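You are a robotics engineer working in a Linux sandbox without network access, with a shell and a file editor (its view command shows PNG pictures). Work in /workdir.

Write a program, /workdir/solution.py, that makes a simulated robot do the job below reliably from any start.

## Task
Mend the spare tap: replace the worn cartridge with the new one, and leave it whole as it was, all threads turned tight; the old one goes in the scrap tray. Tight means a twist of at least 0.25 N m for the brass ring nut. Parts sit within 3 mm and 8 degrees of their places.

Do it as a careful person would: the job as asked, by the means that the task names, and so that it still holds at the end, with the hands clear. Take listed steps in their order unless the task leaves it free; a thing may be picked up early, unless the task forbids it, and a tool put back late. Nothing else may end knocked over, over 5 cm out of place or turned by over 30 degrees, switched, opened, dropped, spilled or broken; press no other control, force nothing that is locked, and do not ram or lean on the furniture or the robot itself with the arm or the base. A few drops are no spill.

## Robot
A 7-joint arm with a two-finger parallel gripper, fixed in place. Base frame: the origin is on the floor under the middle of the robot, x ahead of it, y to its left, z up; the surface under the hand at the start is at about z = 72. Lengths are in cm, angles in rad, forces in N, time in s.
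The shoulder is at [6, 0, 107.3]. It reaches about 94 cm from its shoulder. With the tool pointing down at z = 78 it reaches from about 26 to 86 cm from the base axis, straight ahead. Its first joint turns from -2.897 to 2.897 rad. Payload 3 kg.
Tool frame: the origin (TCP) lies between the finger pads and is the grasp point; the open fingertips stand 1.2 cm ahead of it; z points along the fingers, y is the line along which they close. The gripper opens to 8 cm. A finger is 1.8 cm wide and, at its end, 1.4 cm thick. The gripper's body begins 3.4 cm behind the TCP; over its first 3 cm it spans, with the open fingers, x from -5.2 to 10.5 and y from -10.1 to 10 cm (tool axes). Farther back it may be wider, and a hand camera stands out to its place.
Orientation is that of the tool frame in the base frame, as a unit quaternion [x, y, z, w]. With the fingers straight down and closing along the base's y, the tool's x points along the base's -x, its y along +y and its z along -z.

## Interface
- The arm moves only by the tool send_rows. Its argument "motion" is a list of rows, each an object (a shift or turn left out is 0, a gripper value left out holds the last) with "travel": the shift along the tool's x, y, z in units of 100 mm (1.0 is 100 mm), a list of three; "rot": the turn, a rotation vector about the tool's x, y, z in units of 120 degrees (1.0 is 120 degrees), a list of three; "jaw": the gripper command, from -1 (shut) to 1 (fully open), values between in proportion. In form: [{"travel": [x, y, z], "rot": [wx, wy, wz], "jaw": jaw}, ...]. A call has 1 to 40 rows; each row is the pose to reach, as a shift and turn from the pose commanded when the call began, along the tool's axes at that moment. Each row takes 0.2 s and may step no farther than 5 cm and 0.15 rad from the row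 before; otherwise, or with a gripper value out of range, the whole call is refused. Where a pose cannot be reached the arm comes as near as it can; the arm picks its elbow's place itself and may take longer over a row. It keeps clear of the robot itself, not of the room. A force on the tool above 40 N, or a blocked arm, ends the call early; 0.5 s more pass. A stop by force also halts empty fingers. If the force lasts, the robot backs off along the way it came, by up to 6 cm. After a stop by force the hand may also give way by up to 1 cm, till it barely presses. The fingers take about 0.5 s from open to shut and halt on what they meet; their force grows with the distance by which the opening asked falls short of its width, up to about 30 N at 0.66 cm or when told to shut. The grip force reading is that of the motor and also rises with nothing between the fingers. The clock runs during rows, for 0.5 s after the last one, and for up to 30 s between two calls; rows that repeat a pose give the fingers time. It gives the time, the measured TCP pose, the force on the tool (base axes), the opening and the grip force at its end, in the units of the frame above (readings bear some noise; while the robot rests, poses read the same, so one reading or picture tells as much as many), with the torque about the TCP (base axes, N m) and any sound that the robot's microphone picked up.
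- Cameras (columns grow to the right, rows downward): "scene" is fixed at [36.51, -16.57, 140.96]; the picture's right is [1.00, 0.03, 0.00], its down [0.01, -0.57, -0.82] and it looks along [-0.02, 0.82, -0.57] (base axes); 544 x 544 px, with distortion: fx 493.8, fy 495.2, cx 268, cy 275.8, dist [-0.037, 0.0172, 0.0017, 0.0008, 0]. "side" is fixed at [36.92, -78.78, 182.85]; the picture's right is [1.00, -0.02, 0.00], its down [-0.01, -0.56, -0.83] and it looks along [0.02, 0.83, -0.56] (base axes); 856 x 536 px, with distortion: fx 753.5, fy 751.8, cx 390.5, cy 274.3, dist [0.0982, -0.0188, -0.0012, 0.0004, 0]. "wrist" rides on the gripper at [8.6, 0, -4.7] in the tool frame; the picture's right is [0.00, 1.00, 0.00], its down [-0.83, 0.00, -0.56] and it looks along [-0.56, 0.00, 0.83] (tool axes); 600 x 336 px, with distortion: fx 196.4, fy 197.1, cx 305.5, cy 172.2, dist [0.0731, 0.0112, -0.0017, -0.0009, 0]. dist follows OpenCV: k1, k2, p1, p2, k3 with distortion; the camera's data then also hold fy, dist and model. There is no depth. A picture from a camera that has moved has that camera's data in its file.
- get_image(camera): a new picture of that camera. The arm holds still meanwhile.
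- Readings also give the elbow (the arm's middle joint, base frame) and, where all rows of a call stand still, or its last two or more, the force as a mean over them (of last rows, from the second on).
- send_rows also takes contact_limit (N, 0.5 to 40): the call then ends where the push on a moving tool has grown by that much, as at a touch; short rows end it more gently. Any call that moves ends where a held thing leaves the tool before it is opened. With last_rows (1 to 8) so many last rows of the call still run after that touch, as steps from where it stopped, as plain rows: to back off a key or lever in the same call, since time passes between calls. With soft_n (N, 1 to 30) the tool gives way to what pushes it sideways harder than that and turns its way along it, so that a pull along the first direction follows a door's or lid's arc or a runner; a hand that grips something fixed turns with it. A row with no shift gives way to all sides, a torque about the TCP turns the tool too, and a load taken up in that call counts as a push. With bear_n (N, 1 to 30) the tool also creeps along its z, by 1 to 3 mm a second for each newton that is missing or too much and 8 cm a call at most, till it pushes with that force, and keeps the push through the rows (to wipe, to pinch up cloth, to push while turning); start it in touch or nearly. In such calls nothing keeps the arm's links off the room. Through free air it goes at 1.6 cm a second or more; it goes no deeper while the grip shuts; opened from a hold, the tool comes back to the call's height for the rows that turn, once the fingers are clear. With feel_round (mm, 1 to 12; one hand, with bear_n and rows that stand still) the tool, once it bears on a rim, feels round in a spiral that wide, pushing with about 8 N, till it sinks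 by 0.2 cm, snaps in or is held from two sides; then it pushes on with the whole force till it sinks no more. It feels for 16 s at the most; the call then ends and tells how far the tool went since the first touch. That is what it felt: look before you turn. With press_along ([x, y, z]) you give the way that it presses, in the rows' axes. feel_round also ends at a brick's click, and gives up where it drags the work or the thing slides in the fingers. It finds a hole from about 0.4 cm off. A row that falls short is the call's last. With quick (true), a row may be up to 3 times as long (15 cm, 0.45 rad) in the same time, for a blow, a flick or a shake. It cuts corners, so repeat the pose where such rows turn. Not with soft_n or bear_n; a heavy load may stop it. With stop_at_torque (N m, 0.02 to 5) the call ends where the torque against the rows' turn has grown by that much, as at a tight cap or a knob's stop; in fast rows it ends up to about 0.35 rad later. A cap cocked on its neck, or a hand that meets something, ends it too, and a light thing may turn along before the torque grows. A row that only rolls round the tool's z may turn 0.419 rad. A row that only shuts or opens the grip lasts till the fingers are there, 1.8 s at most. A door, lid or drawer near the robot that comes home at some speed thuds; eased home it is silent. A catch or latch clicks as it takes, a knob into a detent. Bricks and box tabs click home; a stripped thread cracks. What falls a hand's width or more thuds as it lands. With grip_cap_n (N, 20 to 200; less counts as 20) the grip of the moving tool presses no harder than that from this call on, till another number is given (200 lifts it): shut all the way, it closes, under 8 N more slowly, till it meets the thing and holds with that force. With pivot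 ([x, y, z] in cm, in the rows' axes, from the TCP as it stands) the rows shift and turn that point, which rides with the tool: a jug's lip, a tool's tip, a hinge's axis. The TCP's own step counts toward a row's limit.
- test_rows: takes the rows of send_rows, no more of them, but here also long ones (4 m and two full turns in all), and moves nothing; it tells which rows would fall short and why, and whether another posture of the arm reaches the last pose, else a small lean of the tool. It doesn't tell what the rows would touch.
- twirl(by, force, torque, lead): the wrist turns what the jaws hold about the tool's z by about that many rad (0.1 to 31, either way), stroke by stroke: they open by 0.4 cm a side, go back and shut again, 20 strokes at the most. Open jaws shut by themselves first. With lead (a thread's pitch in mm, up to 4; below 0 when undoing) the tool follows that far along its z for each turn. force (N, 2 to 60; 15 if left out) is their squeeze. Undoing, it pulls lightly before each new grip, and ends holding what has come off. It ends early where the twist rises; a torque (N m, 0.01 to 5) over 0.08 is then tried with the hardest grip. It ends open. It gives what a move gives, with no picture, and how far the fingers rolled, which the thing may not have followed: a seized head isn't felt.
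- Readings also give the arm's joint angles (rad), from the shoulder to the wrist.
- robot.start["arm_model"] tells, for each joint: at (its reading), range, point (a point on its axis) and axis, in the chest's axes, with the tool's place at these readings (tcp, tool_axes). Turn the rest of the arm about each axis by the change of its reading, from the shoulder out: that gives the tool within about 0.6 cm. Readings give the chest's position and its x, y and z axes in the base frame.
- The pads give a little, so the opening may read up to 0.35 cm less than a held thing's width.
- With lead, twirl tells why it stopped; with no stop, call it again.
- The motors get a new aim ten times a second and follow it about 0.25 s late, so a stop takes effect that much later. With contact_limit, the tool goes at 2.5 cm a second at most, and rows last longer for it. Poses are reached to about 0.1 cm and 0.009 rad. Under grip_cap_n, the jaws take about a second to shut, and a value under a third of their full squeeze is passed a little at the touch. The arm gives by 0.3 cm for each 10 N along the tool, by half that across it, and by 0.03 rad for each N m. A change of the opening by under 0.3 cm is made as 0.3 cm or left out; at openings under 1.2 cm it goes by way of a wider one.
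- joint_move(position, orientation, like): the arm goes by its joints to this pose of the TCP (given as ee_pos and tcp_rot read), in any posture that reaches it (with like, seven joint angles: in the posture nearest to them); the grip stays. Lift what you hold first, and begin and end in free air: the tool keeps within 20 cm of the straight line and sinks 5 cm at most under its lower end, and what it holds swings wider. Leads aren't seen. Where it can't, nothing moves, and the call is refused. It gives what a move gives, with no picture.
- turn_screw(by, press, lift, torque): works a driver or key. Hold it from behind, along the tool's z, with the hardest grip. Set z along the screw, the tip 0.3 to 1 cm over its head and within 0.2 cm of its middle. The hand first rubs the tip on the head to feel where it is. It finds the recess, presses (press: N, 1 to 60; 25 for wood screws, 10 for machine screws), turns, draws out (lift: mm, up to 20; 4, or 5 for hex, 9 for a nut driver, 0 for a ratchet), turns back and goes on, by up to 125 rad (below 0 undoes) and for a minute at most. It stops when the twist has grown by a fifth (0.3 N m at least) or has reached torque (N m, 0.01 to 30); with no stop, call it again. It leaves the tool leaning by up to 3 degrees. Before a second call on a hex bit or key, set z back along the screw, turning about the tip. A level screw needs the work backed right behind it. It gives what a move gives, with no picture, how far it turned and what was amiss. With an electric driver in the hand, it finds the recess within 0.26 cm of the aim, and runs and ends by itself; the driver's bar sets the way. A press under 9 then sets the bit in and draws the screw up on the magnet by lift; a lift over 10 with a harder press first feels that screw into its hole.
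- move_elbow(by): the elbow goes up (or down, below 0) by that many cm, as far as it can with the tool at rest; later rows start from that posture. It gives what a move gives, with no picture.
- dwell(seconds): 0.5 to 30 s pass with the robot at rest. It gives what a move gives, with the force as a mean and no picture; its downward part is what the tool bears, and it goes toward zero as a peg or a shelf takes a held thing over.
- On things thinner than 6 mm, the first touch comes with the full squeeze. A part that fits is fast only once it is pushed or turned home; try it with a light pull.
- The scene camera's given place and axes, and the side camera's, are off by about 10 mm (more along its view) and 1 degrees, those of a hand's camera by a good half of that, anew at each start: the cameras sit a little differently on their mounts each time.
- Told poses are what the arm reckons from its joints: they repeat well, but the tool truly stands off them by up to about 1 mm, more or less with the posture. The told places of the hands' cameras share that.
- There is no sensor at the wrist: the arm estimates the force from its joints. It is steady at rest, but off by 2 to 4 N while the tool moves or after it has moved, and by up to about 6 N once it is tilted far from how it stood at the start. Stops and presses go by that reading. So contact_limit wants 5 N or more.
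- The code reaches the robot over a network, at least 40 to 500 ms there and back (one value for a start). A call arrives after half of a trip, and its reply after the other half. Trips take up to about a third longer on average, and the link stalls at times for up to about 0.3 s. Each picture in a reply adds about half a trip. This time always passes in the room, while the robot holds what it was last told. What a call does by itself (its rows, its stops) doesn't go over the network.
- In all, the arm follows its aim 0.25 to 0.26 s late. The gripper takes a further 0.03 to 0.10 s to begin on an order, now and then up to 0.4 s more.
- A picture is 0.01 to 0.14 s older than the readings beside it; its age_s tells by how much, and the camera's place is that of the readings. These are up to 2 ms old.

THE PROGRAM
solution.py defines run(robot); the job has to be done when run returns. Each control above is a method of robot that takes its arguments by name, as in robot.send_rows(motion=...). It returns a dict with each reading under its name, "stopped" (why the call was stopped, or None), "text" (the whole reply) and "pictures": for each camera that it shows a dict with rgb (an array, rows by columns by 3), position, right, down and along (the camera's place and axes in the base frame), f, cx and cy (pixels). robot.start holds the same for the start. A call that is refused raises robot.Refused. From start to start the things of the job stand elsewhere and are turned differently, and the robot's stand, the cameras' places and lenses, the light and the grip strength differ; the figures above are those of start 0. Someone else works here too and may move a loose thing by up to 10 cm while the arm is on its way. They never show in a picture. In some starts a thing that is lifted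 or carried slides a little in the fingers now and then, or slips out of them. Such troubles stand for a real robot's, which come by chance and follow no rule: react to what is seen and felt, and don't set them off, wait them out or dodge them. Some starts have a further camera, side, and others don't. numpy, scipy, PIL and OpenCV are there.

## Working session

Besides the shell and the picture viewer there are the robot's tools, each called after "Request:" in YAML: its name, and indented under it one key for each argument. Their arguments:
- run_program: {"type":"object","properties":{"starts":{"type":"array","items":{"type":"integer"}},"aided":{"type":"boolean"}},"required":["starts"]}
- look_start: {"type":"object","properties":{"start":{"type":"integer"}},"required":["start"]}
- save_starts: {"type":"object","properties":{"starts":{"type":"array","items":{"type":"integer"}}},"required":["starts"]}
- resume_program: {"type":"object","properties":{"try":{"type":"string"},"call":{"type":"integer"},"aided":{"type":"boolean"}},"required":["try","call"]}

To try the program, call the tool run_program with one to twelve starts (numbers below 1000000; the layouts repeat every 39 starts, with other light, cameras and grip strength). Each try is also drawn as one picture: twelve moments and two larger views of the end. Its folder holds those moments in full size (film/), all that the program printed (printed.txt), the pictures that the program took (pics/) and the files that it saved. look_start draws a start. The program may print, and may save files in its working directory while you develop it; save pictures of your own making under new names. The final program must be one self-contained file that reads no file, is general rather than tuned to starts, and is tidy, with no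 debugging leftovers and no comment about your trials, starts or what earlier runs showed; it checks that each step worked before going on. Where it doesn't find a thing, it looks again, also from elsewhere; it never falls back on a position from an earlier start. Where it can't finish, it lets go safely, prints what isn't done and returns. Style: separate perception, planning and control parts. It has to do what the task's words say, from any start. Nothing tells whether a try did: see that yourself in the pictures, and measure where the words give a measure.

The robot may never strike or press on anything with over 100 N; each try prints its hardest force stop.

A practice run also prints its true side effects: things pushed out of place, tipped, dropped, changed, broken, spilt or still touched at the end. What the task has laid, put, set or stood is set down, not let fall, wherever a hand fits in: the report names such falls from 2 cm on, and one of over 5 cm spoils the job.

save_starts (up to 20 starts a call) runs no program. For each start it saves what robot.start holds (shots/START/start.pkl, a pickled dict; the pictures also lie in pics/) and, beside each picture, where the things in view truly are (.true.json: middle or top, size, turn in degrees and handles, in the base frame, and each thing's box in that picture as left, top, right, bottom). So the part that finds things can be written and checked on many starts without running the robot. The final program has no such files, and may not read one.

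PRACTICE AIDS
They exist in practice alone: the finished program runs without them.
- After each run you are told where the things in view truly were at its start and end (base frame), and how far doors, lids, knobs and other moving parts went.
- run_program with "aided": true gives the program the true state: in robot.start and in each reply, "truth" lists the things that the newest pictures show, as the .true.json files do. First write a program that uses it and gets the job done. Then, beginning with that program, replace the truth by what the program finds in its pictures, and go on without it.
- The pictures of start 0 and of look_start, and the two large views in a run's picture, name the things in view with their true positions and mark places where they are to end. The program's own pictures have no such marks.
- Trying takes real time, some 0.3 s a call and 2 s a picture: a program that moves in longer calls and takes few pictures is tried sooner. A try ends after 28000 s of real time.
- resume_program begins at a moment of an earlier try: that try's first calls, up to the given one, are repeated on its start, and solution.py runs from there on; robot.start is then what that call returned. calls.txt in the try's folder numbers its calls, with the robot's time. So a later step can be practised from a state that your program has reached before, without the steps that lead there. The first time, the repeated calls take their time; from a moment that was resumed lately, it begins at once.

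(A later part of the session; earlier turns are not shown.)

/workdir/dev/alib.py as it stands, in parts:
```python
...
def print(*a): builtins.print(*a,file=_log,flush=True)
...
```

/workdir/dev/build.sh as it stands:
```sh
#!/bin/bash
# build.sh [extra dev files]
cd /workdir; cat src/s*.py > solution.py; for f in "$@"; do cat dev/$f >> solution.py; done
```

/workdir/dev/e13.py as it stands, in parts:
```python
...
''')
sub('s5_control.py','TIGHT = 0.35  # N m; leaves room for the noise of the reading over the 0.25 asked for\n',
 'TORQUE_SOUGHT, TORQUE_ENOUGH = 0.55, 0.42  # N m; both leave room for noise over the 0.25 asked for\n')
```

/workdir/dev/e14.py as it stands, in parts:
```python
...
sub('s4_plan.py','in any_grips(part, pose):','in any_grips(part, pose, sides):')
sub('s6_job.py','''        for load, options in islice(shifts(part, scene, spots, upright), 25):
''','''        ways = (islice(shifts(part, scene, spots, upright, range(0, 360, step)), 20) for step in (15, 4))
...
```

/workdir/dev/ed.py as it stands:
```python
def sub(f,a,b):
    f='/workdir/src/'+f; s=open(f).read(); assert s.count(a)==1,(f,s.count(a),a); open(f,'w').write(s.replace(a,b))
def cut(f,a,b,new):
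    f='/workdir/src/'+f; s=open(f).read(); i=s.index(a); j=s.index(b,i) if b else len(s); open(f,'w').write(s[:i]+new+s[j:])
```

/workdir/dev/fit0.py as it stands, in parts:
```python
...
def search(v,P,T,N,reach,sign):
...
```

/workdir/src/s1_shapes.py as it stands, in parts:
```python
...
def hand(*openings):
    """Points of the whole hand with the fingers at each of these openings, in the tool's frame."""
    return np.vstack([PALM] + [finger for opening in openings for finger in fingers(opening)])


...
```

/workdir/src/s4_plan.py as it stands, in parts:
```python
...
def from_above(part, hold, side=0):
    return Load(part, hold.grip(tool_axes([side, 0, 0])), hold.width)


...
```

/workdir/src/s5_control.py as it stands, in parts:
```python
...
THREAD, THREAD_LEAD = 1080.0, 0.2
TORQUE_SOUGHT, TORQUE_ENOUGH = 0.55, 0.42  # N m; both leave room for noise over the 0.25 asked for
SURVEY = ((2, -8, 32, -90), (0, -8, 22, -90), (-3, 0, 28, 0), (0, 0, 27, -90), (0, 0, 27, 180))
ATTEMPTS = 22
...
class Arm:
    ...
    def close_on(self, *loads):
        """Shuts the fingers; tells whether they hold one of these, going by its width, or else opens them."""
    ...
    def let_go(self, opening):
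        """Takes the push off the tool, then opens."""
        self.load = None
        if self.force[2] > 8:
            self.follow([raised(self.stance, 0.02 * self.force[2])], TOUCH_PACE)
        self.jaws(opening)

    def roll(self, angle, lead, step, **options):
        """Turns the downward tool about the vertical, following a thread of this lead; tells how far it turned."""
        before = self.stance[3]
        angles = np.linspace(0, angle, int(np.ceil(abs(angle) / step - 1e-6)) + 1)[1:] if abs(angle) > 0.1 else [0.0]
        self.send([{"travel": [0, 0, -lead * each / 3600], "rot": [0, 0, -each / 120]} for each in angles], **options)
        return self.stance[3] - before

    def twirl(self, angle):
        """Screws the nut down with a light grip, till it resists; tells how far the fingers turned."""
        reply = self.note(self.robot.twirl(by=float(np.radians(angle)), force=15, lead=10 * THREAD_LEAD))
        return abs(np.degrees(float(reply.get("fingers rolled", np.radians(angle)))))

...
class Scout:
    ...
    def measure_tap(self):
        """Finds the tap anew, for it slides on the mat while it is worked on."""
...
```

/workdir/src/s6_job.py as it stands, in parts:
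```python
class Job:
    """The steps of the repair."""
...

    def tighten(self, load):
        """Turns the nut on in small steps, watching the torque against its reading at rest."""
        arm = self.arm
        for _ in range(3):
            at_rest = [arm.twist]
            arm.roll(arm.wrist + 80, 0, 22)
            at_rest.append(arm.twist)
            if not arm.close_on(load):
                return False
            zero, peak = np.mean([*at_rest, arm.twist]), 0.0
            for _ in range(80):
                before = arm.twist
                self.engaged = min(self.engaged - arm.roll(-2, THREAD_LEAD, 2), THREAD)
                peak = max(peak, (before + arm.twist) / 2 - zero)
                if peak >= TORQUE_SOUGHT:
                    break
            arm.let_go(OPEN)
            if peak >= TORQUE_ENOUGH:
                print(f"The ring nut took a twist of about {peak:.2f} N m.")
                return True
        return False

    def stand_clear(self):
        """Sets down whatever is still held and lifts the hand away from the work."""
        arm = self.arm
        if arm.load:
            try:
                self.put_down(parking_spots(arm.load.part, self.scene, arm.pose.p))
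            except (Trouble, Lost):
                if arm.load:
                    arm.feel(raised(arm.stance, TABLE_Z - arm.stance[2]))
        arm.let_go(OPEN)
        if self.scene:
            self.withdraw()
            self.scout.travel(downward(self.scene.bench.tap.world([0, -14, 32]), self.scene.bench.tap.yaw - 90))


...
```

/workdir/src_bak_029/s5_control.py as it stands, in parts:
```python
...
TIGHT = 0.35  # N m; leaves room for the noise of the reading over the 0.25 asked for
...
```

Request:
resume_program:
  try: "069_start187"
  call: 119
  aided: true

```text
start 187: the program ran to its end; ended at 420 s after 90 calls; force stops 0; side effects: tap nut is still touched; picture: runs/070_start187/film.png
truly, at the start (base frame, cm): new cartridge middle [30.3, 71.9, 76.5], turned -178.0 degrees; chrome dome middle [40.7, 67.5, 85.5], turned -45.0 degrees; chrome lever middle [43.5, 64.7, 89.0], turned -45.0 degrees; scrap tray top [51.6, 48.1, 73.4], turned -45.0 degrees
truly, at the end (base frame, cm): new cartridge middle [40.6, 67.6, 85.6], turned -59.0 degrees; brass ring nut middle [40.6, 67.6, 85.2], turned 142.0 degrees; chrome dome middle [18.9, 61.5, 73.3], turned -45.0 degrees; chrome lever middle [29.7, 51.0, 74.2], turned -45.0 degrees; worn cartridge middle [51.7, 48.1, 76.8], turned 0.0 degrees; scrap tray top [51.6, 48.1, 73.4], turned -45.0 degrees; spare tap middle [43.3, 63.1, 79.3], turned -59.0 degrees; green work board middle [42.1, 66.1, 72.5], turned -45.0 degrees; scrap tray middle [51.6, 48.1, 74.1], turned -45.0 degrees; tap leaflet middle [59.6, 89.0, 85.3], turned -47.0 degrees
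 [ 0.48 -0.29  0.2 ] [-1. -2.  1.] -5 
34 [ 0.14 -0.66  0.18] [-1.  0.  1.] -3 
35 [ 0.16  0.07 -0.08] [-0. -3.  1.] -1 [('brass ring nut', -154.0), ('spare tap', -45.0), ('tap leaflet', -47.0)]
36 [0.29 0.12 0.02] [ 1. -1.  1.] 1 
37 [0.18 0.2  0.14] [ 0. -3.  2.] 3 
38 [0.08 0.12 0.1 ] [3. 2. 3.] 5 
39 [0.25 0.3  0.23] [ 1. -3.  2.] 6 [('brass ring nut', -162.0), ('spare tap', -45.0), ('tap leaflet', -47.0)]
40 [ 0.16  0.48 -0.1 ] [ 1. -2.  2.] 8 
41 [0.21 0.48 0.08] [ 1. -2.  2.] 10 
42 [ 0.42 -0.13  0.16] [-1. -4.  2.] 12 
43 [ 0.28  0.22 -0.01] [ 0. -4.  1.] 14 [('brass ring nut', -170.0), ('spare tap', -45.0), ('tap leaflet', -47.0)]
44 [ 0.5  -0.16  0.04] [ 0. -3.  1.] 16 
45 [ 0.74 -0.17  0.05] [-2. -4.  2.] 18 
46 [ 0.17 -0.03 -0.04] [-1. -3.  1.] 19 
47 [0.04 0.08 0.12] [ 1.  0. -2.] 21 [('brass ring nut', -178.0), ('spare tap', -45.0), ('tap leaflet', -47.0)]
48 [0.29 0.07 0.09] [-0. -2. -2.] 23 
49 [ 0.42  0.04 -0.01] [-1. -3. -1.] 25 
50 [0.39 0.12 0.18] [-0. -0. -3.] 27 
51 [0.55 0.03 0.24] [ 3.  1. -4.] 29 [('brass ring nut', 174.0), ('spare tap', -45.0), ('tap leaflet', -47.0)]
52 [0.52 0.12 0.04] [ 0. -5. -1.] 31 
53 [0.16 0.23 0.21] [ 1. -3.  0.] 32 
54 [0.21 0.21 0.41] [ 4.  2. -3.] 34 
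55 [0.26 0.13 0.46] [ 3.  3. -4.] 36 [('brass ring nut', 166.0), ('spare tap', -45.0), ('tap leaflet', -47.0)]
56 [1.04 0.2  0.41] [ 1. -2. -1.] 37 
57 [0.45 0.12 0.26] [ 0. -6.  1.] 40 
58 [-0.47 -0.34  0.42] [ 2. -2. -1.] 42 
59 [-0.25 -0.16  0.76] [-3. -3.  0.] 43 [('brass ring nut', 159.0), ('spare tap', -49.0), ('tap leaflet', -47.0)]
60 [0.42 0.15 0.67] [ 1. -2. -3.] 45 
61 [0.55 0.   0.44] [ 2.  2. -6.] 47 
62 [ 0.57 -0.08  0.6 ] [-3. -4. -0.] 48 
63 [ 0.22 -0.39  0.54] [-1.  4. -4.] 50 [('brass ring nut', 151.0), ('spare tap', -53.0), ('tap leaflet', -47.0)]
64 [-0.32  0.01  0.58] [0. 2. 1.] 52 
65 [1.02 0.   0.26] [-1. -7.  1.] 54 
66 [ 0.46 -0.1   1.01] [-6. -9. 17.] 56 
67 [0.1  0.06 0.71] [-1. -4.  1.] 57 [('brass ring nut', 144.0), ('spare tap', -58.0), ('tap leaflet', -47.0)]
68 [-0.07  0.05  1.07] [-0. -2.  0.] 59 
69 [ 0.02 -0.12  1.08] [ 0. -2. -0.] 61 
70 [ 0.3  -0.06  0.94] [-1. -2.  1.] 62 
71 [ 0.58 -0.1   0.95] [ 0. -1.  1.] 65 [('brass ring nut', 143.0), ('spare tap', -59.0), ('tap leaflet', -47.0)]
72 [ 0.09 -0.04  0.82] [-1. -2.  0.] 66 
73 [ 0.22 -0.39  0.8 ] [-1. -2.  1.] 69 
74 [-0.02 -0.12  0.7 ] [-1. -1.  2.] 71 
75 [ 0.53 -0.18  0.57] [ 0. -0.  2.] 73 [('brass ring nut', 142.0), ('spare tap', -59.0), ('tap leaflet', -47.0)]
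```

```bash
cd /workdir; cat > dev/tq.py <<'E'
import glob,re,numpy as np,pickle
out=[]
for f in sorted(glob.glob('runs/0[3-6]*/log.txt')):
    L=open(f).read().split('\n'); yaw=None; cur=None
    for l in L:
        m=re.search(r'## measure_tap.*?yaw (-?[\d.]+)',l)
        if m:
            yaw=float(m.group(1))
            if cur is not None and cur.get('closed'): cur['after']=yaw; out.append(cur); cur=None
            continue
        t=re.search(r'Tz (-?[\d.]+)',l)
        if 'tighten' in l and t:
            v=float(t.group(1))
            if cur is None: cur=dict(f=f,before=yaw,rest=[],steps=[],multi=0)
            if 'close_on' in l:
                if cur.get('closed'): cur['multi']+=1
                cur['rest'].append(v)
            elif 'let_go' in l: cur['closed']=True; cur['open']=v
            elif ' n1 ' in l and len(cur['rest'])>=2: cur['steps'].append(v)
            else: cur['rest'].append(v)
pickle.dump(out,open('dev/tq.pkl','wb'))
print(len(out))
for o in out:
    s=np.array(o['steps'])
    if len(s)<10: continue
    d=o['after']-o['before']
    if abs(d)>3 or o['multi']: print(o['f'][5:-8],'turn %.1f'%d,'multi',o['multi'],'n',len(s),'rest',o['rest'],'med %.2f'%np.median(s),' '.join('%.2f'%x for x in s[-16:]).replace('0.','.'))
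E
python dev/tq.py
```

```text
124
037_start72 turn -0.7 multi 2 n 33 rest [-0.08, -0.07, -0.21, -0.1, -0.21, 0.02, -0.1, -0.05, -0.17] med -0.07 -.21 .08 -.17 -.05 -.03 -.13 -.21 .01 -.25 -.02 -.04 .15 .31 .45 .58 .57
037_start76 turn -0.3 multi 2 n 27 rest [0.02, -0.01, 0.14, 0.06, 0.04, 0.11, 0.18, 0.13, 0.14] med 0.15 .22 .14 .04 .15 .15 .01 .04 .15 .10 .22 .23 .25 .24 .64 .72 .78
```

```bash
cd /workdir; cat > dev/tq2.py <<'E'
import pickle,numpy as np
out=[o for o in pickle.load(open('dev/tq.pkl','rb')) if len(o['steps'])>=10 and not o['multi']]
print(len(out))
d=np.array([o['after']-o['before'] for o in out]); print('turn pct',np.percentile(d,[0,5,25,50,75,100]).round(1))
n=np.array([len(o['steps']) for o in out]); print('steps',np.percentile(n,[0,5,25,50,75,95,100]))
e=[]
for o in out:
    s=np.array(o['steps']); free=s[:-12] if len(s)>20 else s[:8]
    e.append((np.mean(o['rest'])-np.median(free), np.std(free), np.median(free)))
e=np.array(e); print('rest-median',np.percentile(e[:,0],[0,5,25,50,75,95,100]).round(2),'std',np.percentile(e[:,1],[0,50,100]).round(2))
# how many loaded steps before the end
for thr in (0.25,0.3,0.35):
    c=[];first=[]
    for o in out:
        s=np.array(o['steps']); z=np.median(np.r_[o['rest'],s[:-8]]); m=(s[1:]+s[:-1])/2-z
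        c.append((m>thr).sum()); first.append(len(m)-np.argmax(m>thr))
    print(thr,'count',np.bincount(c),'first from end',np.bincount(first))
E
python dev/tq2.py
```

```text
111
turn pct [-2.2 -1.3 -0.5 -0.3 -0.1  0.2]
steps [12.  38.  45.  49.  53.  59.5 78. ]
rest-median [-0.2  -0.15 -0.09 -0.02  0.02  0.08  0.14] std [0.04 0.07 0.17]
0.25 count [ 0  2 22 30 26  8  8  7  3  1  1  2  0  0  0  1] first from end [ 0  2 21 27 22  3  5  1  4  1  8  5  3  3  3  1  1  0  0  0  0  0  0  0
  0  0  0  1]
0.3 count [ 1  9 33 31 18  6  6  1  3  2  0  0  0  1] first from end [ 0  8 33 29 12  3  2  0  2  5  2  4  4  2  1  2  0  0  0  0  1  0  0  0
  0  0  0  0  0  0  0  0  0  0  0  0  0  0  0  0  0  0  1]
0.35 count [ 4 16 40 26 12  4  3  2  3  0  0  1] first from end [ 0 16 37 21 11  3  0  0  3  1  2  6  3  1  2  1  0  0  0  0  1  0  0  0
  0  0  0  0  0  0  0  0  0  0  0  0  0  0  0  0  0  0  1  0  1  0  0  0
  1]
```

```bash
cd /workdir; head -36 runs/070_start187/printed.txt | cut -c1-60 | awk '{printf "%s | ", $0}'; echo; cat > solution.py <<'E'
import numpy as np
def run(robot):
    print(robot.start["wrist_torque"], robot.start["gripper_width"], np.degrees(robot.start["joint angles"][6]))
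    by = np.degrees(robot.start["joint angles"][6]) + 80
    angles = np.linspace(0, by, int(np.ceil(abs(by) / 22 - 1e-6)) + 1)[1:]
    r = robot.send_rows(motion=[{"travel": [0, 0, 0], "rot": [0, 0, -a / 120]} for a in angles]); print(r["wrist_torque"])
    r = robot.send_rows(motion=[{"jaw": -1}] * 3); print(r["wrist_torque"], r["grasp_force"])
    out = []
    for i in range(76):
        r = robot.send_rows(motion=[{"travel": [0, 0, 0.2 * 2 / 3600], "rot": [0, 0, 2 / 120]}])
        out.append("%.2f" % r["wrist_torque"][2])
    print(' '.join(out))
E
```

```text
[-0.08, 0.35, 0.09] [0.5, -2.4, 0.5] 4.68 | 0 [ 0.41 -0.46  0.07] [-2. -1. -1.] -66  | 1 [ 0.45 -0.32  0.25] [-2. -4.  0.] -64  | 2 [ 0.42 -0.41  0.09] [-2.  1. -0.] -62  | 3 [0.08 0.08 0.23] [-1. -0. -0.] -61  | 4 [0.1  0.05 0.19] [-1. -2.  1.] -59  | 5 [-0.35  0.44  0.07] [0. 2. 1.] -57  | 6 [-0.33  0.21  0.25] [0. 0. 2.] -55  | 7 [ 0.06 -0.06  0.04] [1. 3. 0.] -53  | 8 [0.01 0.48 0.18] [1. 1. 2.] -51  | 9 [0.28 0.11 0.07] [-0. -1.  2.] -50  | 10 [ 0.11  0.3  -0.06] [2. 1. 2.] -48  | 11 [-0.19  0.29  0.01] [ 1. -0.  4.] -46  | 12 [-0.21  0.24  0.05] [ 1. -0.  1.] -44  | 13 [-0.02  0.05 -0.06] [1. 1. 1.] -42  | 14 [ 0.04  0.52 -0.11] [1. 2. 0.] -40  | 15 [ 0.29 -0.07  0.11] [-0. -1.  0.] -38  | 16 [0.19 0.18 0.1 ] [ 0. -2.  2.] -36  | 17 [0.4  0.37 0.11] [0. 0. 1.] -35  | 18 [0.34 0.14 0.17] [-1. -1.  2.] -33  | 19 [0.37 0.09 0.09] [-0. -1.  1.] -31  | 20 [ 0.23  0.12 -0.01] [ 0. -2.  2.] -29  | 21 [ 0.45  0.28 -0.02] [ 0. -3.  2.] -27  | 22 [0.1  0.24 0.16] [-0. -2.  1.] -25  | 23 [0.39 0.14 0.11] [ 2. -1.  0.] -23 [('brass ring nut', -1 | 24 [0.59 0.08 0.16] [-0. -2.  1.] -22  | 25 [0.19 0.5  0.17] [ 1. -1.  0.] -19  | 26 [0.33 0.57 0.09] [2. 0. 1.] -18  | 27 [-0.02  0.35  0.04] [ 2. -0.  0.] -16 [('brass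 ring nut', | 28 [0.4  0.15 0.03] [ 0. -1. -1.] -14  | 29 [ 0.35 -0.01  0.17] [-1. -1. -1.] -12  | 30 [0.28 0.19 0.04] [-1. -4.  1.] -10  | 31 [0.18 0.01 0.05] [-0. -0.  0.] -8 [('brass ring nut', -14 | 32 [ 0.58 -0.13  0.23] [-1. -2.  1.] -6  | 33 [ 0.48 -0.29  0.2 ] [-1. -2.  1.] -5  | 34 [ 0.14 -0.66  0.18] [-1.  0.  1.] -3  | 
```

Request:
resume_program:
  try: "069_start187"
  call: 117

```text
start 187: the program ran to its end; ended at 416 s after 78 calls; force stops 0; side effects: tap nut is still touched; picture: runs/071_start187/film.png
truly, at the start (base frame, cm): new cartridge middle [30.3, 71.9, 76.5], turned -178.0 degrees; chrome dome middle [40.7, 67.5, 85.5], turned -45.0 degrees; chrome lever middle [43.5, 64.7, 89.0], turned -45.0 degrees; scrap tray top [51.6, 48.1, 73.4], turned -45.0 degrees
truly, at the end (base frame, cm): new cartridge middle [40.6, 67.6, 85.7], turned -59.0 degrees; brass ring nut middle [40.6, 67.6, 85.2], turned 143.0 degrees; chrome dome middle [18.9, 61.5, 73.3], turned -45.0 degrees; chrome lever middle [29.7, 51.0, 74.2], turned -45.0 degrees; worn cartridge middle [51.7, 48.1, 76.9], turned 0.0 degrees; scrap tray top [51.6, 48.1, 73.4], turned -45.0 degrees; spare tap middle [43.3, 63.1, 79.3], turned -59.0 degrees; green work board middle [42.1, 66.1, 72.5], turned -45.0 degrees; scrap tray middle [51.6, 48.1, 74.1], turned -45.0 degrees; tap leaflet middle [59.6, 89.0, 85.3], turned -47.0 degrees
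[0.24, -0.26, 0.1] 7.2 98.77792388055393
[0.17, -0.15, 0.01]
[0.26, -0.25, -0.03] 44.7
0.05 0.36 0.27 0.27 0.02 0.21 0.24 0.08 0.11 0.11 0.08 0.22 0.03 0.06 -0.05 0.01 -0.05 0.07 0.16 0.08 0.10 0.09 0.06 0.07 0.12 0.31 0.16 0.09 0.17 0.16 0.28 0.07 0.12 0.14 0.20 -0.05 0.02 0.11 0.04 0.01 0.22 0.17 0.16 0.07 0.14 0.26 0.05 0.00 -0.06 0.10 0.12 0.03 0.25 0.20 0.18 0.16 0.09 0.30 0.65 0.43 0.21 0.44 0.86 0.10 0.66 0.48 0.69 1.18 0.86 0.99 1.16 0.86 0.86 0.68 0.75 0.59
```

```bash
cd /workdir; cat > solution.py <<'E'
import numpy as np
def run(robot):
    print(robot.start["wrist_torque"], robot.start["gripper_width"], np.degrees(robot.start["joint angles"][6]))
    by = np.degrees(robot.start["joint angles"][6]) + 80
    angles = np.linspace(0, by, int(np.ceil(abs(by) / 22 - 1e-6)) + 1)[1:]
    r = robot.send_rows(motion=[{"travel": [0, 0, 0], "rot": [0, 0, -a / 120]} for a in angles]); print(r["wrist_torque"])
    r = robot.send_rows(motion=[{"jaw": -1}] * 3); print(r["wrist_torque"], r["grasp_force"], r["ft_force"], r["ee_pos"])
    r = robot.send_rows(motion=[{"travel": [0, 0, 0.035]}] * 3); print(r["wrist_torque"], r["ft_force"], r["ee_pos"])
    out = []
    for i in range(66):
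        r = robot.send_rows(motion=[{"travel": [0, 0, 0.2 * 2 / 3600], "rot": [0, 0, 2 / 120]}])
        out.append("%.2f/%.0f" % (r["wrist_torque"][2], r["ft_force"][2]))
    print(' '.join(out), r["ee_pos"])
E
```

```text
(no output)
```

Request:
resume_program:
  try: "069_start187"
  call: 117

```text
start 187: the program ran to its end; ended at 407 s after 69 calls; force stops 1, the hardest at 40 N; side effects: tap nut is still touched; picture: runs/072_start187/film.png
truly, at the start (base frame, cm): new cartridge middle [30.3, 71.9, 76.5], turned -178.0 degrees; chrome dome middle [40.7, 67.5, 85.5], turned -45.0 degrees; chrome lever middle [43.5, 64.7, 89.0], turned -45.0 degrees; scrap tray top [51.6, 48.1, 73.4], turned -45.0 degrees
truly, at the end (base frame, cm): new cartridge middle [40.5, 67.6, 85.6], turned -51.0 degrees; brass ring nut middle [40.5, 67.6, 85.2], turned 152.0 degrees; chrome dome middle [18.9, 61.5, 73.3], turned -45.0 degrees; chrome lever middle [29.7, 51.0, 74.2], turned -45.0 degrees; worn cartridge middle [51.7, 48.1, 76.9], turned 0.0 degrees; scrap tray top [51.6, 48.1, 73.4], turned -45.0 degrees; spare tap middle [43.9, 63.6, 79.3], turned -51.0 degrees; green work board middle [42.1, 66.1, 72.5], turned -45.0 degrees; scrap tray middle [51.6, 48.1, 74.1], turned -45.0 degrees; tap leaflet middle [59.6, 89.0, 85.3], turned -47.0 degrees
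[0.24, -0.26, 0.1] 7.2 98.77792388055393
[0.13, -0.06, -0.01]
[0.1, -0.3, 0.06] 44.7 [-0.2, 0.9, -0.2] [40.54, 67.6, 86.21]
[0.31, -0.47, 0.08] [-2.0, -1.4, 5.3] [40.54, 67.61, 86.21]
0.31/6 0.12/8 0.01/10 0.00/9 -0.03/6 0.26/7 0.15/9 0.11/8 0.14/8 0.14/9 0.22/7 -0.02/6 -0.04/7 -0.08/9 -0.09/8 -0.02/10 0.07/9 0.19/10 0.16/10 0.01/7 0.01/8 -0.04/9 0.10/10 0.15/6 0.21/6 0.20/9 0.12/8 0.15/6 0.11/8 0.18/7 -0.05/7 0.27/7 0.32/9 0.10/6 0.07/7 -0.08/6 0.05/9 0.01/9 0.01/10 0.18/7 0.20/8 0.00/7 0.11/8 0.12/9 -0.10/7 0.25/8 0.11/10 -0.05/8 -0.07/11 0.11/8 0.04/10 0.17/5 0.22/6 0.08/10 0.27/7 -0.07/9 0.13/3 0.52/2 0.54/2 0.82/1 0.54/5 0.61/1 0.71/2 1.17/1 1.06/0 0.82/11 [40.57, 67.62, 86.14]
```

```bash
cd /workdir; cat > dev/tq3.py <<'E'
import pickle,numpy as np
out=[o for o in pickle.load(open('dev/tq.pkl','rb')) if len(o['steps'])>=10 and not o['multi']]
rep=[float(x) for x in "0.05 0.36 0.27 0.27 0.02 0.21 0.24 0.08 0.11 0.11 0.08 0.22 0.03 0.06 -0.05 0.01 -0.05 0.07 0.16 0.08 0.10 0.09 0.06 0.07 0.12 0.31 0.16 0.09 0.17 0.16 0.28 0.07 0.12 0.14 0.20 -0.05 0.02 0.11 0.04 0.01 0.22 0.17 0.16 0.07 0.14 0.26 0.05 0.00 -0.06 0.10 0.12 0.03 0.25 0.20 0.18 0.16 0.09 0.30 0.65 0.43 0.21 0.44 0.86 0.10 0.66 0.48 0.69 1.18 0.86 0.99 1.16 0.86 0.86 0.68 0.75 0.59".split()]
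def trig(rest,s,N,T):
    for i in range(N,len(s)+1):
        z=np.median(np.r_[rest,s[:i-N]])
        if np.mean(s[i-N:i])-z>=T: return i
for N,T in ((5,.33),(6,.3),(6,.33),(7,.3),(8,.28),(8,.3)):
    e=[]
    for o in out:
        t=trig(o['rest'],o['steps'],N,T)
        if t is not None and t<len(o['steps']): e.append(len(o['steps'])-t)
    print(N,T,'early by',sorted(e),'replay at',trig([.1,0,0],rep,N,T))
# largest sustained level in the free run
for N in (5,6,8):
    m=[max(np.convolve(np.array(o['steps'][:-18])-np.median(o['steps'][:-12]),np.ones(N)/N,'valid')) for o in out if len(o['steps'])>30]
    print(N,np.percentile(m,[50,90,99,100]).round(2))
for o in out:
    t=trig(o['rest'],o['steps'],6,.3)
    if t is not None and t<len(o['steps'])-1:
        s=np.array(o['steps']); print(o['f'][5:-8],'turn %.1f'%(o['after']-o['before']),'med %.2f'%np.median(s[:-8]),'rest %.2f'%np.mean(o['rest']),' '.join('%.2f'%x for x in s[t-8:t]).replace('0.','.'),'|',' '.join('%.2f'%x for x in s[t:]).replace('0.','.'))
E
python dev/tq3.py
```

```text
5 0.33 early by [1, 1, 1, 1, 1, 1, 1, 1, 1, 1, 1, 1, 1, 1, 1, 2, 3, 3, 3, 5, 6, 8, 8, 8, 9, 9, 10, 11, 12, 17] replay at 63
6 0.3 early by [1, 1, 1, 1, 1, 1, 1, 1, 1, 1, 1, 1, 1, 1, 1, 1, 3, 4, 5, 6, 7, 8, 8, 8, 8, 9, 9, 10, 11, 11, 12, 16] replay at 63
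6 0.33 early by [1, 1, 1, 1, 1, 3, 3, 7, 8, 8, 8, 10, 10, 12, 16] replay at 63
7 0.3 early by [1, 1, 1, 1, 1, 1, 1, 2, 2, 3, 5, 6, 7, 8, 8, 8, 8, 10, 10, 11, 12, 15] replay at 63
8 0.28 early by [1, 1, 1, 1, 1, 1, 1, 2, 2, 2, 3, 4, 7, 7, 7, 7, 8, 8, 9, 9, 11, 12, 15] replay at 63
8 0.3 early by [1, 1, 1, 1, 1, 2, 2, 3, 7, 7, 8, 8, 9, 10, 12, 15] replay at 65
5 [0.07 0.11 0.17 0.25]
6 [0.06 0.1  0.15 0.21]
8 [0.04 0.08 0.13 0.18]
046_start125 turn -0.1 med -0.08 rest -0.12 -.07 .07 .08 .22 .20 .34 .26 .17 | .12 -.03 -.14 .38 .61
046_start128 turn -0.4 med 0.01 rest -0.09 -.02 .14 .23 .33 .37 .41 .19 .32 | .26 .20 .16 .11 .09 .12 .62 .64
053_start139 turn 0.0 med 0.03 rest -0.05 .07 .10 .23 .23 .31 .44 .46 .48 | .47 .30 .24 .11 .03 .23 .44 .71
053_start142 turn -1.5 med 0.03 rest 0.05 .04 .15 .20 .30 .17 .38 .38 .55 | .48 .68 .42 .83
053_start146 turn -0.4 med 0.11 rest 0.03 .20 .10 .43 .36 .51 .48 .27 .38 | .35 .21 .00 .05 .40 .69 .43 .60 .32 .66 .67
055_start149 turn 0.0 med -0.06 rest -0.06 .07 .04 .10 .37 .22 .26 .28 .24 | .14 -.07 -.32 .41 .57 .69
058_start164 turn -0.1 med -0.04 rest -0.04 -.07 .17 -.06 .06 .35 .28 .41 .43 | .21 .04 .14 .08 -.08 .26 .50 .58
060_start1000 turn -0.7 med 0.10 rest 0.11 .17 .23 .18 .36 .23 .40 .56 .65 | .55 .41 .31 .36 .10 -.01 .38 .74 .78
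060_start1001 turn -1.9 med 0.06 rest -0.04 .04 -.01 .15 .38 .50 .52 .40 .32 | .49 .51 .44 .45 .55 .49 .44 .33 .00 .21 .19 .23 -.09 .47 .63 .65
060_start1004 turn -0.4 med 0.08 rest 0.11 .01 -.01 .16 .44 .45 .59 .62 .49 | .53 .44 .23 .29 .12 .06 .06 .56 .78 .61
060_start1006 turn -0.7 med 0.29 rest 0.21 .35 .42 .48 .48 .51 .45 .73 .71 | .76 .67 .62 .52 .35 .25 .67 .85 .75 .85 1.29
060_start1008 turn -1.1 med 0.02 rest -0.03 .19 .10 .13 .09 .37 .45 .53 .55 | .42 .48 .30 .43 .17 .22 .17 .06 .04 .51 .58 .61
065_start1014 turn -0.3 med 0.01 rest -0.07 -.04 .12 .13 .07 .21 .39 .52 .42 | .47 .39 .38 .14 .08 -.03 .24 .64 .82
065_start1021 turn -0.5 med 0.17 rest 0.04 .39 .31 .55 .54 .48 .37 .44 .49 | .38 .29 .25 .20 .31 .69 .77
065_start1023 turn -1.2 med 0.03 rest -0.01 .09 .08 .23 .19 .20 .38 .51 .55 | .40 .67 .84
066_start1024 turn -0.6 med -0.01 rest -0.11 -.08 .08 .10 .25 .46 .46 .24 .23 | .19 -.02 -.04 .07 .47 .39 .49 .63
```

```bash
cd /workdir; for r in 060_start1001 053_start139 058_start164 065_start1014; do echo $r; grep tighten runs/$r/log.txt | grep " n1 " | tail -24 | sed -E 's/.*F\[([^]]*)\] w ([0-9.]+).*Tz (-?[0-9.]+).*/\3:\2/' | tr '\n' ' '; echo; done
```

```text
060_start1001
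0.04:4.79 -0.01:4.72 0.15:4.72 0.38:4.69 0.50:4.69 0.52:4.69 0.40:4.72 0.32:4.76 0.49:4.79 0.51:4.79 0.44:4.83 0.45:4.83 0.55:4.83 0.49:4.87 0.44:4.87 0.33:4.83 0.00:4.83 0.21:4.79 0.19:4.79 0.23:4.72 -0.09:4.69 0.47:4.69 0.63:4.72 0.65:4.76 
053_start139
0.03:4.81 0.04:4.81 0.08:4.81 0.04:4.81 0.05:4.81 0.06:4.81 0.12:4.81 0.09:4.81 0.07:4.81 0.10:4.81 0.23:4.81 0.23:4.81 0.31:4.81 0.44:4.81 0.46:4.81 0.48:4.81 0.47:4.81 0.30:4.78 0.24:4.76 0.11:4.76 0.03:4.71 0.23:4.68 0.44:4.68 0.71:4.68 
058_start164
-0.07:4.84 0.01:4.84 -0.13:4.84 -0.01:4.84 -0.16:4.84 -0.01:4.84 -0.11:4.84 0.04:4.84 -0.07:4.84 0.17:4.84 -0.06:4.84 0.06:4.84 0.35:4.84 0.28:4.84 0.41:4.84 0.43:4.84 0.21:4.81 0.04:4.81 0.14:4.78 0.08:4.76 -0.08:4.73 0.26:4.70 0.50:4.70 0.58:4.70 
065_start1014
0.11:4.85 -0.05:4.85 -0.01:4.85 0.04:4.85 -0.01:4.85 0.09:4.85 -0.08:4.85 -0.04:4.85 0.12:4.85 0.13:4.85 0.07:4.85 0.21:4.85 0.39:4.85 0.52:4.85 0.42:4.85 0.47:4.85 0.39:4.83 0.38:4.81 0.14:4.79 0.08:4.77 -0.03:4.71 0.24:4.69 0.64:4.69 0.82:4.69 
```

```bash
cd /workdir/dev && python - <<'E'
from ed import *
sub('s5_control.py', '''TORQUE_SOUGHT, TORQUE_ENOUGH = 0.55, 0.42  # N m; both leave room for noise over the 0.25 asked for
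''', '''TIGHT = {2: 0.55, 6: 0.36}  # N m as a mean of so many readings, with room for noise over the 0.25 asked for
''')
sub('s5_control.py', '''    def twirl(self, angle):
''', '''    def inch_round(self):
        """Screws the tool down by a small step; gives the torque after it."""
        self.roll(-2, THREAD_LEAD, 2)
        return self.twist

    def twirl(self, angle):
''')
cut('s6_job.py', '''    def tighten(self, load):''', '''    def stand_clear(self):''', '''    def tighten(self, load):
        """Turns the nut on in small steps till the torque is well over that of the empty hand.

        A lasting torque ends it sooner than a peak, as the tap begins to slide round under it.
        """
        arm = self.arm
        for _ in range(3):
            arm.roll(arm.wrist + 100, 0, 22)
            empty = np.mean([arm.inch_round() for _ in range(10)])
            if not arm.close_on(load):
                return False
            twists, tight = [], False
            while not tight and len(twists) < 80:
                twists.append(arm.inch_round() - empty)
                tight = any(sum(twists[-count:]) / count >= least for count, least in TIGHT.items())
            self.engaged = min(self.engaged + 2 * len(twists), THREAD)
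            arm.let_go(OPEN)
            if tight:
                print(f"The ring nut took a twist of about {max(np.convolve(twists, [0.5, 0.5])):.2f} N m.")
                return True
        return False

''')
E
cd /workdir; cat > dev/tight.py <<'E'


def run(robot):
    job = Job(robot); inner = job.arm.inch_round; seen = []
    def spy():
        seen.append(inner()); return seen[-1]
    job.arm.inch_round = spy
    print(job.tighten(from_above(NUT, NUT.hold)))
    print('tare %.2f sd %.2f free %.2f' % (np.mean(seen[:10]), np.std(seen[:10]), np.median(seen[10:-10])), ' '.join('%.2f' % x for x in seen))
E
dev/build.sh tight.py; grep -n "TORQUE_" solution.py; grep -H twirl runs/069_start19[0-2]/calls.txt runs/068_start177/calls.txt
```

```text
runs/069_start190/calls.txt:112 349.8 s twirl
runs/069_start191/calls.txt:140 443.4 s twirl
runs/069_start192/calls.txt:114 310.4 s twirl
runs/068_start177/calls.txt:117 333.2 s twirl
```

Request:
resume_program:
  try: "069_start187"
  call: 117

```text
start 187: the program ran to its end; ended at 410 s after 71 calls; force stops 0; side effects: none; picture: runs/073_start187/film.png
truly, at the start (base frame, cm): new cartridge middle [30.3, 71.9, 76.5], turned -178.0 degrees; chrome dome middle [40.7, 67.5, 85.5], turned -45.0 degrees; chrome lever middle [43.5, 64.7, 89.0], turned -45.0 degrees; scrap tray top [51.6, 48.1, 73.4], turned -45.0 degrees
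truly, at the end (base frame, cm): new cartridge middle [40.6, 67.6, 85.7], turned -47.0 degrees; brass ring nut middle [40.6, 67.6, 85.2], turned 163.0 degrees; chrome dome middle [18.9, 61.5, 73.3], turned -45.0 degrees; chrome lever middle [29.7, 51.0, 74.2], turned -45.0 degrees; worn cartridge middle [51.7, 48.1, 76.9], turned 0.0 degrees; scrap tray top [51.6, 48.1, 73.4], turned -45.0 degrees; spare tap middle [44.3, 63.8, 79.3], turned -46.0 degrees; green work board middle [42.1, 66.1, 72.5], turned -45.0 degrees; scrap tray middle [51.6, 48.1, 74.1], turned -45.0 degrees; tap leaflet middle [59.6, 89.0, 85.3], turned -47.0 degrees
The ring nut took a twist of about 0.64 N m.
True
tare 0.01 sd 0.07 free 0.01 0.03 0.03 -0.07 -0.10 0.10 0.13 0.02 0.02 -0.06 -0.01 -0.01 0.03 0.06 -0.04 0.04 -0.14 -0.02 -0.08 0.15 0.18 0.27 0.00 0.09 0.10 0.06 0.05 -0.03 -0.04 -0.01 -0.03 0.12 -0.02 0.09 0.04 0.00 0.01 -0.10 0.14 0.02 0.09 0.20 -0.07 -0.04 0.03 -0.01 0.03 -0.07 -0.05 -0.02 0.05 -0.06 0.24 0.21 0.12 -0.05 -0.09 -0.11 0.11 -0.05 0.15 0.28 0.17 0.12 0.21 0.21 0.12 0.65 0.65
```

```bash
cd /workdir; dev/build.sh proxy.py
```

```text
(no output)
```

Request:
run_program:
  starts: [195,196,197,198,199,200,201,202,203,204,205,206]

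```text
start 195: the program ran to its end; ended at 486 s after 223 calls; force stops 0; side effects: none; picture: runs/074_start195/film.png
truly, at the start (base frame, cm): new cartridge middle [27.2, 68.1, 76.5], turned -5.0 degrees; chrome dome middle [40.7, 60.5, 85.5], turned -45.0 degrees; chrome lever middle [43.5, 57.6, 89.0], turned -45.0 degrees; scrap tray top [51.6, 41.0, 73.4], turned -45.0 degrees; scrap tray middle [51.6, 41.0, 74.1], turned -45.0 degrees; spare tap middle [44.4, 56.7, 79.3], turned -45.0 degrees; green work board middle [42.1, 59.0, 72.5], turned -45.0 degrees
truly, at the end (base frame, cm): new cartridge middle [40.5, 60.4, 85.7], turned -45.0 degrees; chrome dome middle [40.6, 60.5, 85.5], turned -45.0 degrees; chrome lever middle [43.5, 57.6, 89.0], turned -45.0 degrees; worn cartridge middle [51.5, 41.0, 76.9], turned 0.0 degrees; scrap tray top [51.6, 41.0, 73.4], turned -45.0 degrees; spare tap middle [44.3, 56.7, 79.3], turned -45.0 degrees; green work board middle [42.1, 59.0, 72.5], turned -45.0 degrees; scrap tray middle [51.6, 41.0, 74.1], turned -45.0 degrees
Done: take off the lever
Done: take off the dome
The ring nut slipped out of the fingers.
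Done: take off the ring nut
Done: put the worn cartridge in the scrap tray
Done: fit the new cartridge
The ring nut took a twist of about 0.48 N m.
Done: fit the ring nut
Done: fit the dome
Done: fit the lever

start 196: the program ran to its end; ended at 473 s after 223 calls; force stops 0; side effects: none; picture: runs/074_start196/film.png
truly, at the start (base frame, cm): new cartridge middle [41.3, 69.7, 76.5], turned 123.0 degrees; chrome dome middle [51.3, 64.0, 85.5], turned -45.0 degrees; chrome lever middle [54.1, 61.1, 89.0], turned -45.0 degrees; scrap tray top [62.2, 44.5, 73.4], turned -45.0 degrees
truly, at the end (base frame, cm): new cartridge middle [51.2, 63.9, 85.7], turned -47.0 degrees; chrome dome middle [51.3, 64.0, 85.5], turned -48.0 degrees; chrome lever middle [54.1, 61.1, 89.0], turned -46.0 degrees; worn cartridge middle [62.4, 44.5, 76.9], turned 0.0 degrees; scrap tray top [62.2, 44.5, 73.4], turned -45.0 degrees; spare tap middle [54.9, 60.2, 79.3], turned -47.0 degrees; green work board middle [52.7, 62.6, 72.5], turned -45.0 degrees; scrap tray middle [62.2, 44.5, 74.1], turned -45.0 degrees
Done: take off the lever
Done: take off the dome
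Done: take off the ring nut
Done: put the worn cartridge in the scrap tray
Done: fit the new cartridge
The ring nut took a twist of about 0.71 N m.
Done: fit the ring nut
Done: fit the dome
Done: fit the lever

start 197: the program ran to its end; ended at 470 s after 221 calls; force stops 0; side effects: none; picture: runs/074_start197/film.png
truly, at the start (base frame, cm): new cartridge middle [41.0, 66.1, 76.5], turned -88.0 degrees; chrome dome middle [51.3, 56.9, 85.5], turned -45.0 degrees; chrome lever middle [54.1, 54.0, 89.0], turned -45.0 degrees; scrap tray top [62.2, 37.5, 73.4], turned -45.0 degrees
truly, at the end (base frame, cm): new cartridge middle [51.1, 56.9, 85.7], turned -45.0 degrees; chrome dome middle [51.2, 56.9, 85.5], turned 171.0 degrees; chrome lever middle [54.1, 54.1, 89.0], turned -45.0 degrees; worn cartridge middle [62.3, 37.5, 76.9], turned 0.0 degrees; scrap tray top [62.2, 37.5, 73.4], turned -45.0 degrees; spare tap middle [54.9, 53.2, 79.3], turned -45.0 degrees; green work board middle [52.7, 55.5, 72.5], turned -45.0 degrees; scrap tray middle [62.2, 37.5, 74.1], turned -45.0 degrees
Done: take off the lever
The dome slipped out of the fingers.
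Done: take off the dome
Done: take off the ring nut
Done: put the worn cartridge in the scrap tray
Done: fit the new cartridge
The ring nut took a twist of about 0.59 N m.
Done: fit the ring nut
Done: fit the dome
Done: fit the lever

start 198: the program ran to its end; ended at 465 s after 220 calls; force stops 0; side effects: none; picture: runs/074_start198/film.png
truly, at the start (base frame, cm): new cartridge middle [33.4, 69.2, 76.5], turned 31.0 degrees; chrome dome middle [44.2, 64.0, 85.5], turned -45.0 degrees; chrome lever middle [47.1, 61.1, 89.0], turned -45.0 degrees; scrap tray top [55.2, 44.5, 73.4], turned -45.0 degrees; scrap tray middle [55.2, 44.5, 74.1], turned -45.0 degrees
truly, at the end (base frame, cm): new cartridge middle [43.9, 63.8, 85.7], turned -45.0 degrees; chrome dome middle [44.0, 63.9, 85.5], turned -46.0 degrees; chrome lever middle [46.8, 61.0, 89.0], turned -45.0 degrees; worn cartridge middle [55.2, 44.5, 76.9], turned 0.0 degrees; scrap tray top [55.2, 44.5, 73.4], turned -45.0 degrees; spare tap middle [47.7, 60.2, 79.3], turned -45.0 degrees; green work board middle [45.6, 62.6, 72.5], turned -45.0 degrees; scrap tray middle [55.2, 44.5, 74.1], turned -45.0 degrees
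Done: take off the lever
Done: take off the dome
Done: take off the ring nut
Done: put the worn cartridge in the scrap tray
Done: fit the new cartridge
The ring nut took a twist of about 0.55 N m.
Done: fit the ring nut
Done: fit the dome
Done: fit the lever

start 199: the program ran to its end; ended at 478 s after 223 calls; force stops 0; side effects: none; picture: runs/074_start199/film.png
truly, at the start (base frame, cm): new cartridge middle [36.7, 67.5, 76.5], turned -79.0 degrees; chrome dome middle [47.7, 60.5, 85.5], turned -45.0 degrees; chrome lever middle [50.6, 57.6, 89.0], turned -45.0 degrees; scrap tray top [58.7, 41.0, 73.4], turned -45.0 degrees; scrap tray middle [58.7, 41.0, 74.1], turned -45.0 degrees; spare tap middle [51.4, 56.7, 79.3], turned -45.0 degrees; green work board middle [49.1, 59.0, 72.5], turned -45.0 degrees
truly, at the end (base frame, cm): new cartridge middle [47.6, 60.5, 85.7], turned -45.0 degrees; chrome dome middle [47.7, 60.5, 85.5], turned -45.0 degrees; chrome lever middle [50.5, 57.6, 89.0], turned -46.0 degrees; worn cartridge middle [58.8, 41.1, 76.9], turned 0.0 degrees; scrap tray top [58.7, 41.0, 73.4], turned -45.0 degrees; spare tap middle [51.4, 56.7, 79.3], turned -45.0 degrees; green work board middle [49.1, 59.0, 72.5], turned -45.0 degrees; scrap tray middle [58.7, 41.0, 74.1], turned -45.0 degrees
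Done: take off the lever
Done: take off the dome
Done: take off the ring nut
Done: put the worn cartridge in the scrap tray
Done: fit the new cartridge
The ring nut took a twist of about 0.67 N m.
Done: fit the ring nut
Done: fit the dome
Done: fit the lever

start 200: the program ran to its end; ended at 513 s after 229 calls; force stops 0; side effects: none; picture: runs/074_start200/film.png
truly, at the start (base frame, cm): new cartridge middle [33.7, 68.3, 76.5], turned 116.0 degrees; chrome dome middle [44.2, 64.0, 85.5], turned -45.0 degrees; chrome lever middle [47.1, 61.1, 89.0], turned -45.0 degrees; scrap tray top [55.2, 44.5, 73.4], turned -45.0 degrees
truly, at the end (base frame, cm): new cartridge middle [44.2, 64.0, 85.7], turned -45.0 degrees; chrome dome middle [44.3, 64.1, 85.5], turned -47.0 degrees; chrome lever middle [47.2, 61.2, 89.0], turned -45.0 degrees; worn cartridge middle [55.3, 44.6, 76.9], turned 0.0 degrees; scrap tray top [55.2, 44.6, 73.4], turned -45.0 degrees; spare tap middle [48.0, 60.3, 79.3], turned -45.0 degrees; green work board middle [45.7, 62.6, 72.5], turned -45.0 degrees; scrap tray middle [55.2, 44.6, 74.1], turned -45.0 degrees
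Done: take off the lever
Done: take off the dome
Done: take off the ring nut
Done: put the worn cartridge in the scrap tray
Done: fit the new cartridge
The ring nut took a twist of about 0.53 N m.
Done: fit the ring nut
Done: fit the dome
Done: fit the lever

start 201: the program ran to its end; ended at 541 s after 215 calls; force stops 0; side effects: none; picture: runs/074_start201/film.png
truly, at the start (base frame, cm): new cartridge middle [43.9, 69.1, 76.5], turned 64.0 degrees; chrome dome middle [54.8, 60.5, 85.5], turned -45.0 degrees; chrome lever middle [57.7, 57.6, 89.0], turned -45.0 degrees; scrap tray top [65.8, 41.0, 73.4], turned -45.0 degrees
truly, at the end (base frame, cm): new cartridge middle [54.8, 60.6, 85.7], turned -45.0 degrees; chrome dome middle [54.8, 60.6, 85.5], turned -60.0 degrees; chrome lever middle [57.7, 57.7, 89.0], turned -46.0 degrees; worn cartridge middle [65.7, 41.1, 76.9], turned 0.0 degrees; scrap tray top [65.8, 41.0, 73.4], turned -45.0 degrees; spare tap middle [58.5, 56.9, 79.3], turned -45.0 degrees; green work board middle [56.2, 59.1, 72.5], turned -45.0 degrees; scrap tray middle [65.8, 41.0, 74.1], turned -45.0 degrees
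The lever slipped out of the fingers.
Done: take off the lever
Done: take off the dome
Done: take off the ring nut
Done: put the worn cartridge in the scrap tray
Done: fit the new cartridge
The ring nut took a twist of about 0.53 N m.
Done: fit the ring nut
Done: fit the dome
Done: fit the lever

start 202: the program ran to its end; ended at 607 s after 227 calls; force stops 0; side effects: none; picture: runs/074_start202/film.png
truly, at the start (base frame, cm): new cartridge middle [38.8, 58.7, 76.5], turned 113.0 degrees; chrome dome middle [51.3, 49.9, 85.5], turned -45.0 degrees; chrome lever middle [54.1, 47.0, 89.0], turned -45.0 degrees; scrap tray top [62.2, 30.4, 73.4], turned -45.0 degrees
truly, at the end (base frame, cm): new cartridge middle [51.2, 49.9, 85.7], turned -45.0 degrees; chrome dome middle [51.3, 49.9, 85.5], turned 179.0 degrees; chrome lever middle [54.2, 47.0, 89.0], turned -45.0 degrees; worn cartridge middle [62.2, 30.5, 76.9], turned 0.0 degrees; scrap tray top [62.2, 30.4, 73.4], turned -45.0 degrees; spare tap middle [55.0, 46.2, 79.3], turned -45.0 degrees; green work board middle [52.7, 48.5, 72.5], turned -45.0 degrees; scrap tray middle [62.2, 30.4, 74.1], turned -45.0 degrees
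Done: take off the lever
Done: take off the dome
Done: take off the ring nut
Done: put the worn cartridge in the scrap tray
Done: fit the new cartridge
The ring nut took a twist of about 0.50 N m.
Done: fit the ring nut
The dome slipped out of the fingers.
Done: fit the dome
Done: fit the lever

start 203: the program ran to its end; ended at 438 s after 205 calls; force stops 0; side effects: none; picture: runs/074_start203/film.png
truly, at the start (base frame, cm): new cartridge middle [34.3, 54.0, 76.5], turned -5.0 degrees; chrome dome middle [47.7, 46.3, 85.5], turned -45.0 degrees; chrome lever middle [50.6, 43.4, 89.0], turned -45.0 degrees; scrap tray top [58.7, 26.9, 73.4], turned -45.0 degrees
truly, at the end (base frame, cm): new cartridge middle [47.7, 46.4, 85.7], turned -44.0 degrees; chrome dome middle [47.8, 46.4, 85.5], turned -46.0 degrees; chrome lever middle [50.6, 43.5, 89.0], turned -46.0 degrees; worn cartridge middle [58.8, 26.9, 76.9], turned 0.0 degrees; scrap tray top [58.7, 26.9, 73.4], turned -45.0 degrees; spare tap middle [51.5, 42.7, 79.3], turned -45.0 degrees; green work board middle [49.2, 44.9, 72.5], turned -45.0 degrees; scrap tray middle [58.7, 26.9, 74.1], turned -45.0 degrees; tap leaflet middle [64.4, 64.3, 85.3], turned -42.0 degrees
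Done: take off the lever
Done: take off the dome
Done: take off the ring nut
Done: put the worn cartridge in the scrap tray
Done: fit the new cartridge
The ring nut took a twist of about 0.44 N m.
Done: fit the ring nut
Done: fit the dome
Done: fit the lever

start 204: the program ran to its end; ended at 491 s after 226 calls; force stops 0; side effects: none; picture: runs/074_start204/film.png
truly, at the start (base frame, cm): new cartridge middle [28.7, 63.0, 76.5], turned -17.0 degrees; chrome dome middle [40.7, 53.4, 85.5], turned -45.0 degrees; chrome lever middle [43.5, 50.5, 89.0], turned -45.0 degrees; scrap tray top [51.6, 33.9, 73.4], turned -45.0 degrees; spare tap middle [44.4, 49.7, 79.3], turned -45.0 degrees; green work board middle [42.1, 52.0, 72.5], turned -45.0 degrees
truly, at the end (base frame, cm): new cartridge middle [40.5, 53.5, 85.7], turned -44.0 degrees; chrome dome middle [40.6, 53.5, 85.5], turned -179.0 degrees; chrome lever middle [43.4, 50.6, 89.0], turned -46.0 degrees; worn cartridge middle [51.8, 34.0, 76.9], turned 0.0 degrees; scrap tray top [51.6, 34.0, 73.4], turned -45.0 degrees; spare tap middle [44.3, 49.8, 79.3], turned -45.0 degrees; green work board middle [42.1, 52.0, 72.5], turned -45.0 degrees; scrap tray middle [51.6, 34.0, 74.1], turned -45.0 degrees
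Done: take off the lever
Done: take off the dome
Done: take off the ring nut
Done: put the worn cartridge in the scrap tray
Done: fit the new cartridge
The ring nut took a twist of about 0.67 N m.
Done: fit the ring nut
The dome is not seen where it was.
Done: fit the dome
Done: fit the lever

start 205: the program ran to its end; ended at 455 s after 216 calls; force stops 0; side effects: none; picture: runs/074_start205/film.png
truly, at the start (base frame, cm): new cartridge middle [44.9, 64.6, 76.5], turned -5.0 degrees; chrome dome middle [58.3, 56.9, 85.5], turned -45.0 degrees; chrome lever middle [61.2, 54.0, 89.0], turned -45.0 degrees; scrap tray top [69.3, 37.5, 73.4], turned -45.0 degrees
truly, at the end (base frame, cm): new cartridge middle [58.2, 56.9, 85.7], turned -45.0 degrees; chrome dome middle [58.3, 56.9, 85.5], turned -45.0 degrees; chrome lever middle [61.2, 54.1, 89.0], turned -44.0 degrees; worn cartridge middle [69.3, 37.4, 76.9], turned 0.0 degrees; scrap tray top [69.3, 37.5, 73.4], turned -45.0 degrees; spare tap middle [62.0, 53.2, 79.3], turned -45.0 degrees; green work board middle [59.8, 55.5, 72.5], turned -45.0 degrees; scrap tray middle [69.3, 37.5, 74.1], turned -45.0 degrees
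Done: take off the lever
Done: take off the dome
Done: take off the ring nut
Done: put the worn cartridge in the scrap tray
Done: fit the new cartridge
The ring nut took a twist of about 0.69 N m.
Done: fit the ring nut
Done: fit the dome
Done: fit the lever

start 206: the program ran to its end; ended at 554 s after 227 calls; force stops 0; side effects: none; picture: runs/074_start206/film.png
truly, at the start (base frame, cm): new cartridge middle [32.5, 72.8, 76.5], turned 130.0 degrees; chrome dome middle [44.2, 64.0, 85.5], turned -45.0 degrees; chrome lever middle [47.1, 61.1, 89.0], turned -45.0 degrees; scrap tray top [55.2, 44.5, 73.4], turned -45.0 degrees
truly, at the end (base frame, cm): new cartridge middle [44.2, 63.9, 85.7], turned -48.0 degrees; chrome dome middle [44.3, 63.9, 85.5], turned -48.0 degrees; chrome lever middle [47.0, 60.9, 89.0], turned -49.0 degrees; worn cartridge middle [55.2, 44.6, 76.9], turned 0.0 degrees; scrap tray top [55.2, 44.6, 73.4], turned -45.0 degrees; spare tap middle [47.8, 60.0, 79.3], turned -48.0 degrees; green work board middle [45.6, 62.6, 72.5], turned -45.0 degrees; scrap tray middle [55.2, 44.6, 74.1], turned -45.0 degrees; tap leaflet middle [56.8, 85.3, 85.3], turned -43.0 degrees
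Done: take off the lever
Done: take off the dome
Done: take off the ring nut
Done: put the worn cartridge in the scrap tray
Done: fit the new cartridge
The ring nut took a twist of about 0.56 N m.
Done: fit the ring nut
Done: fit the dome
Done: fit the lever
```

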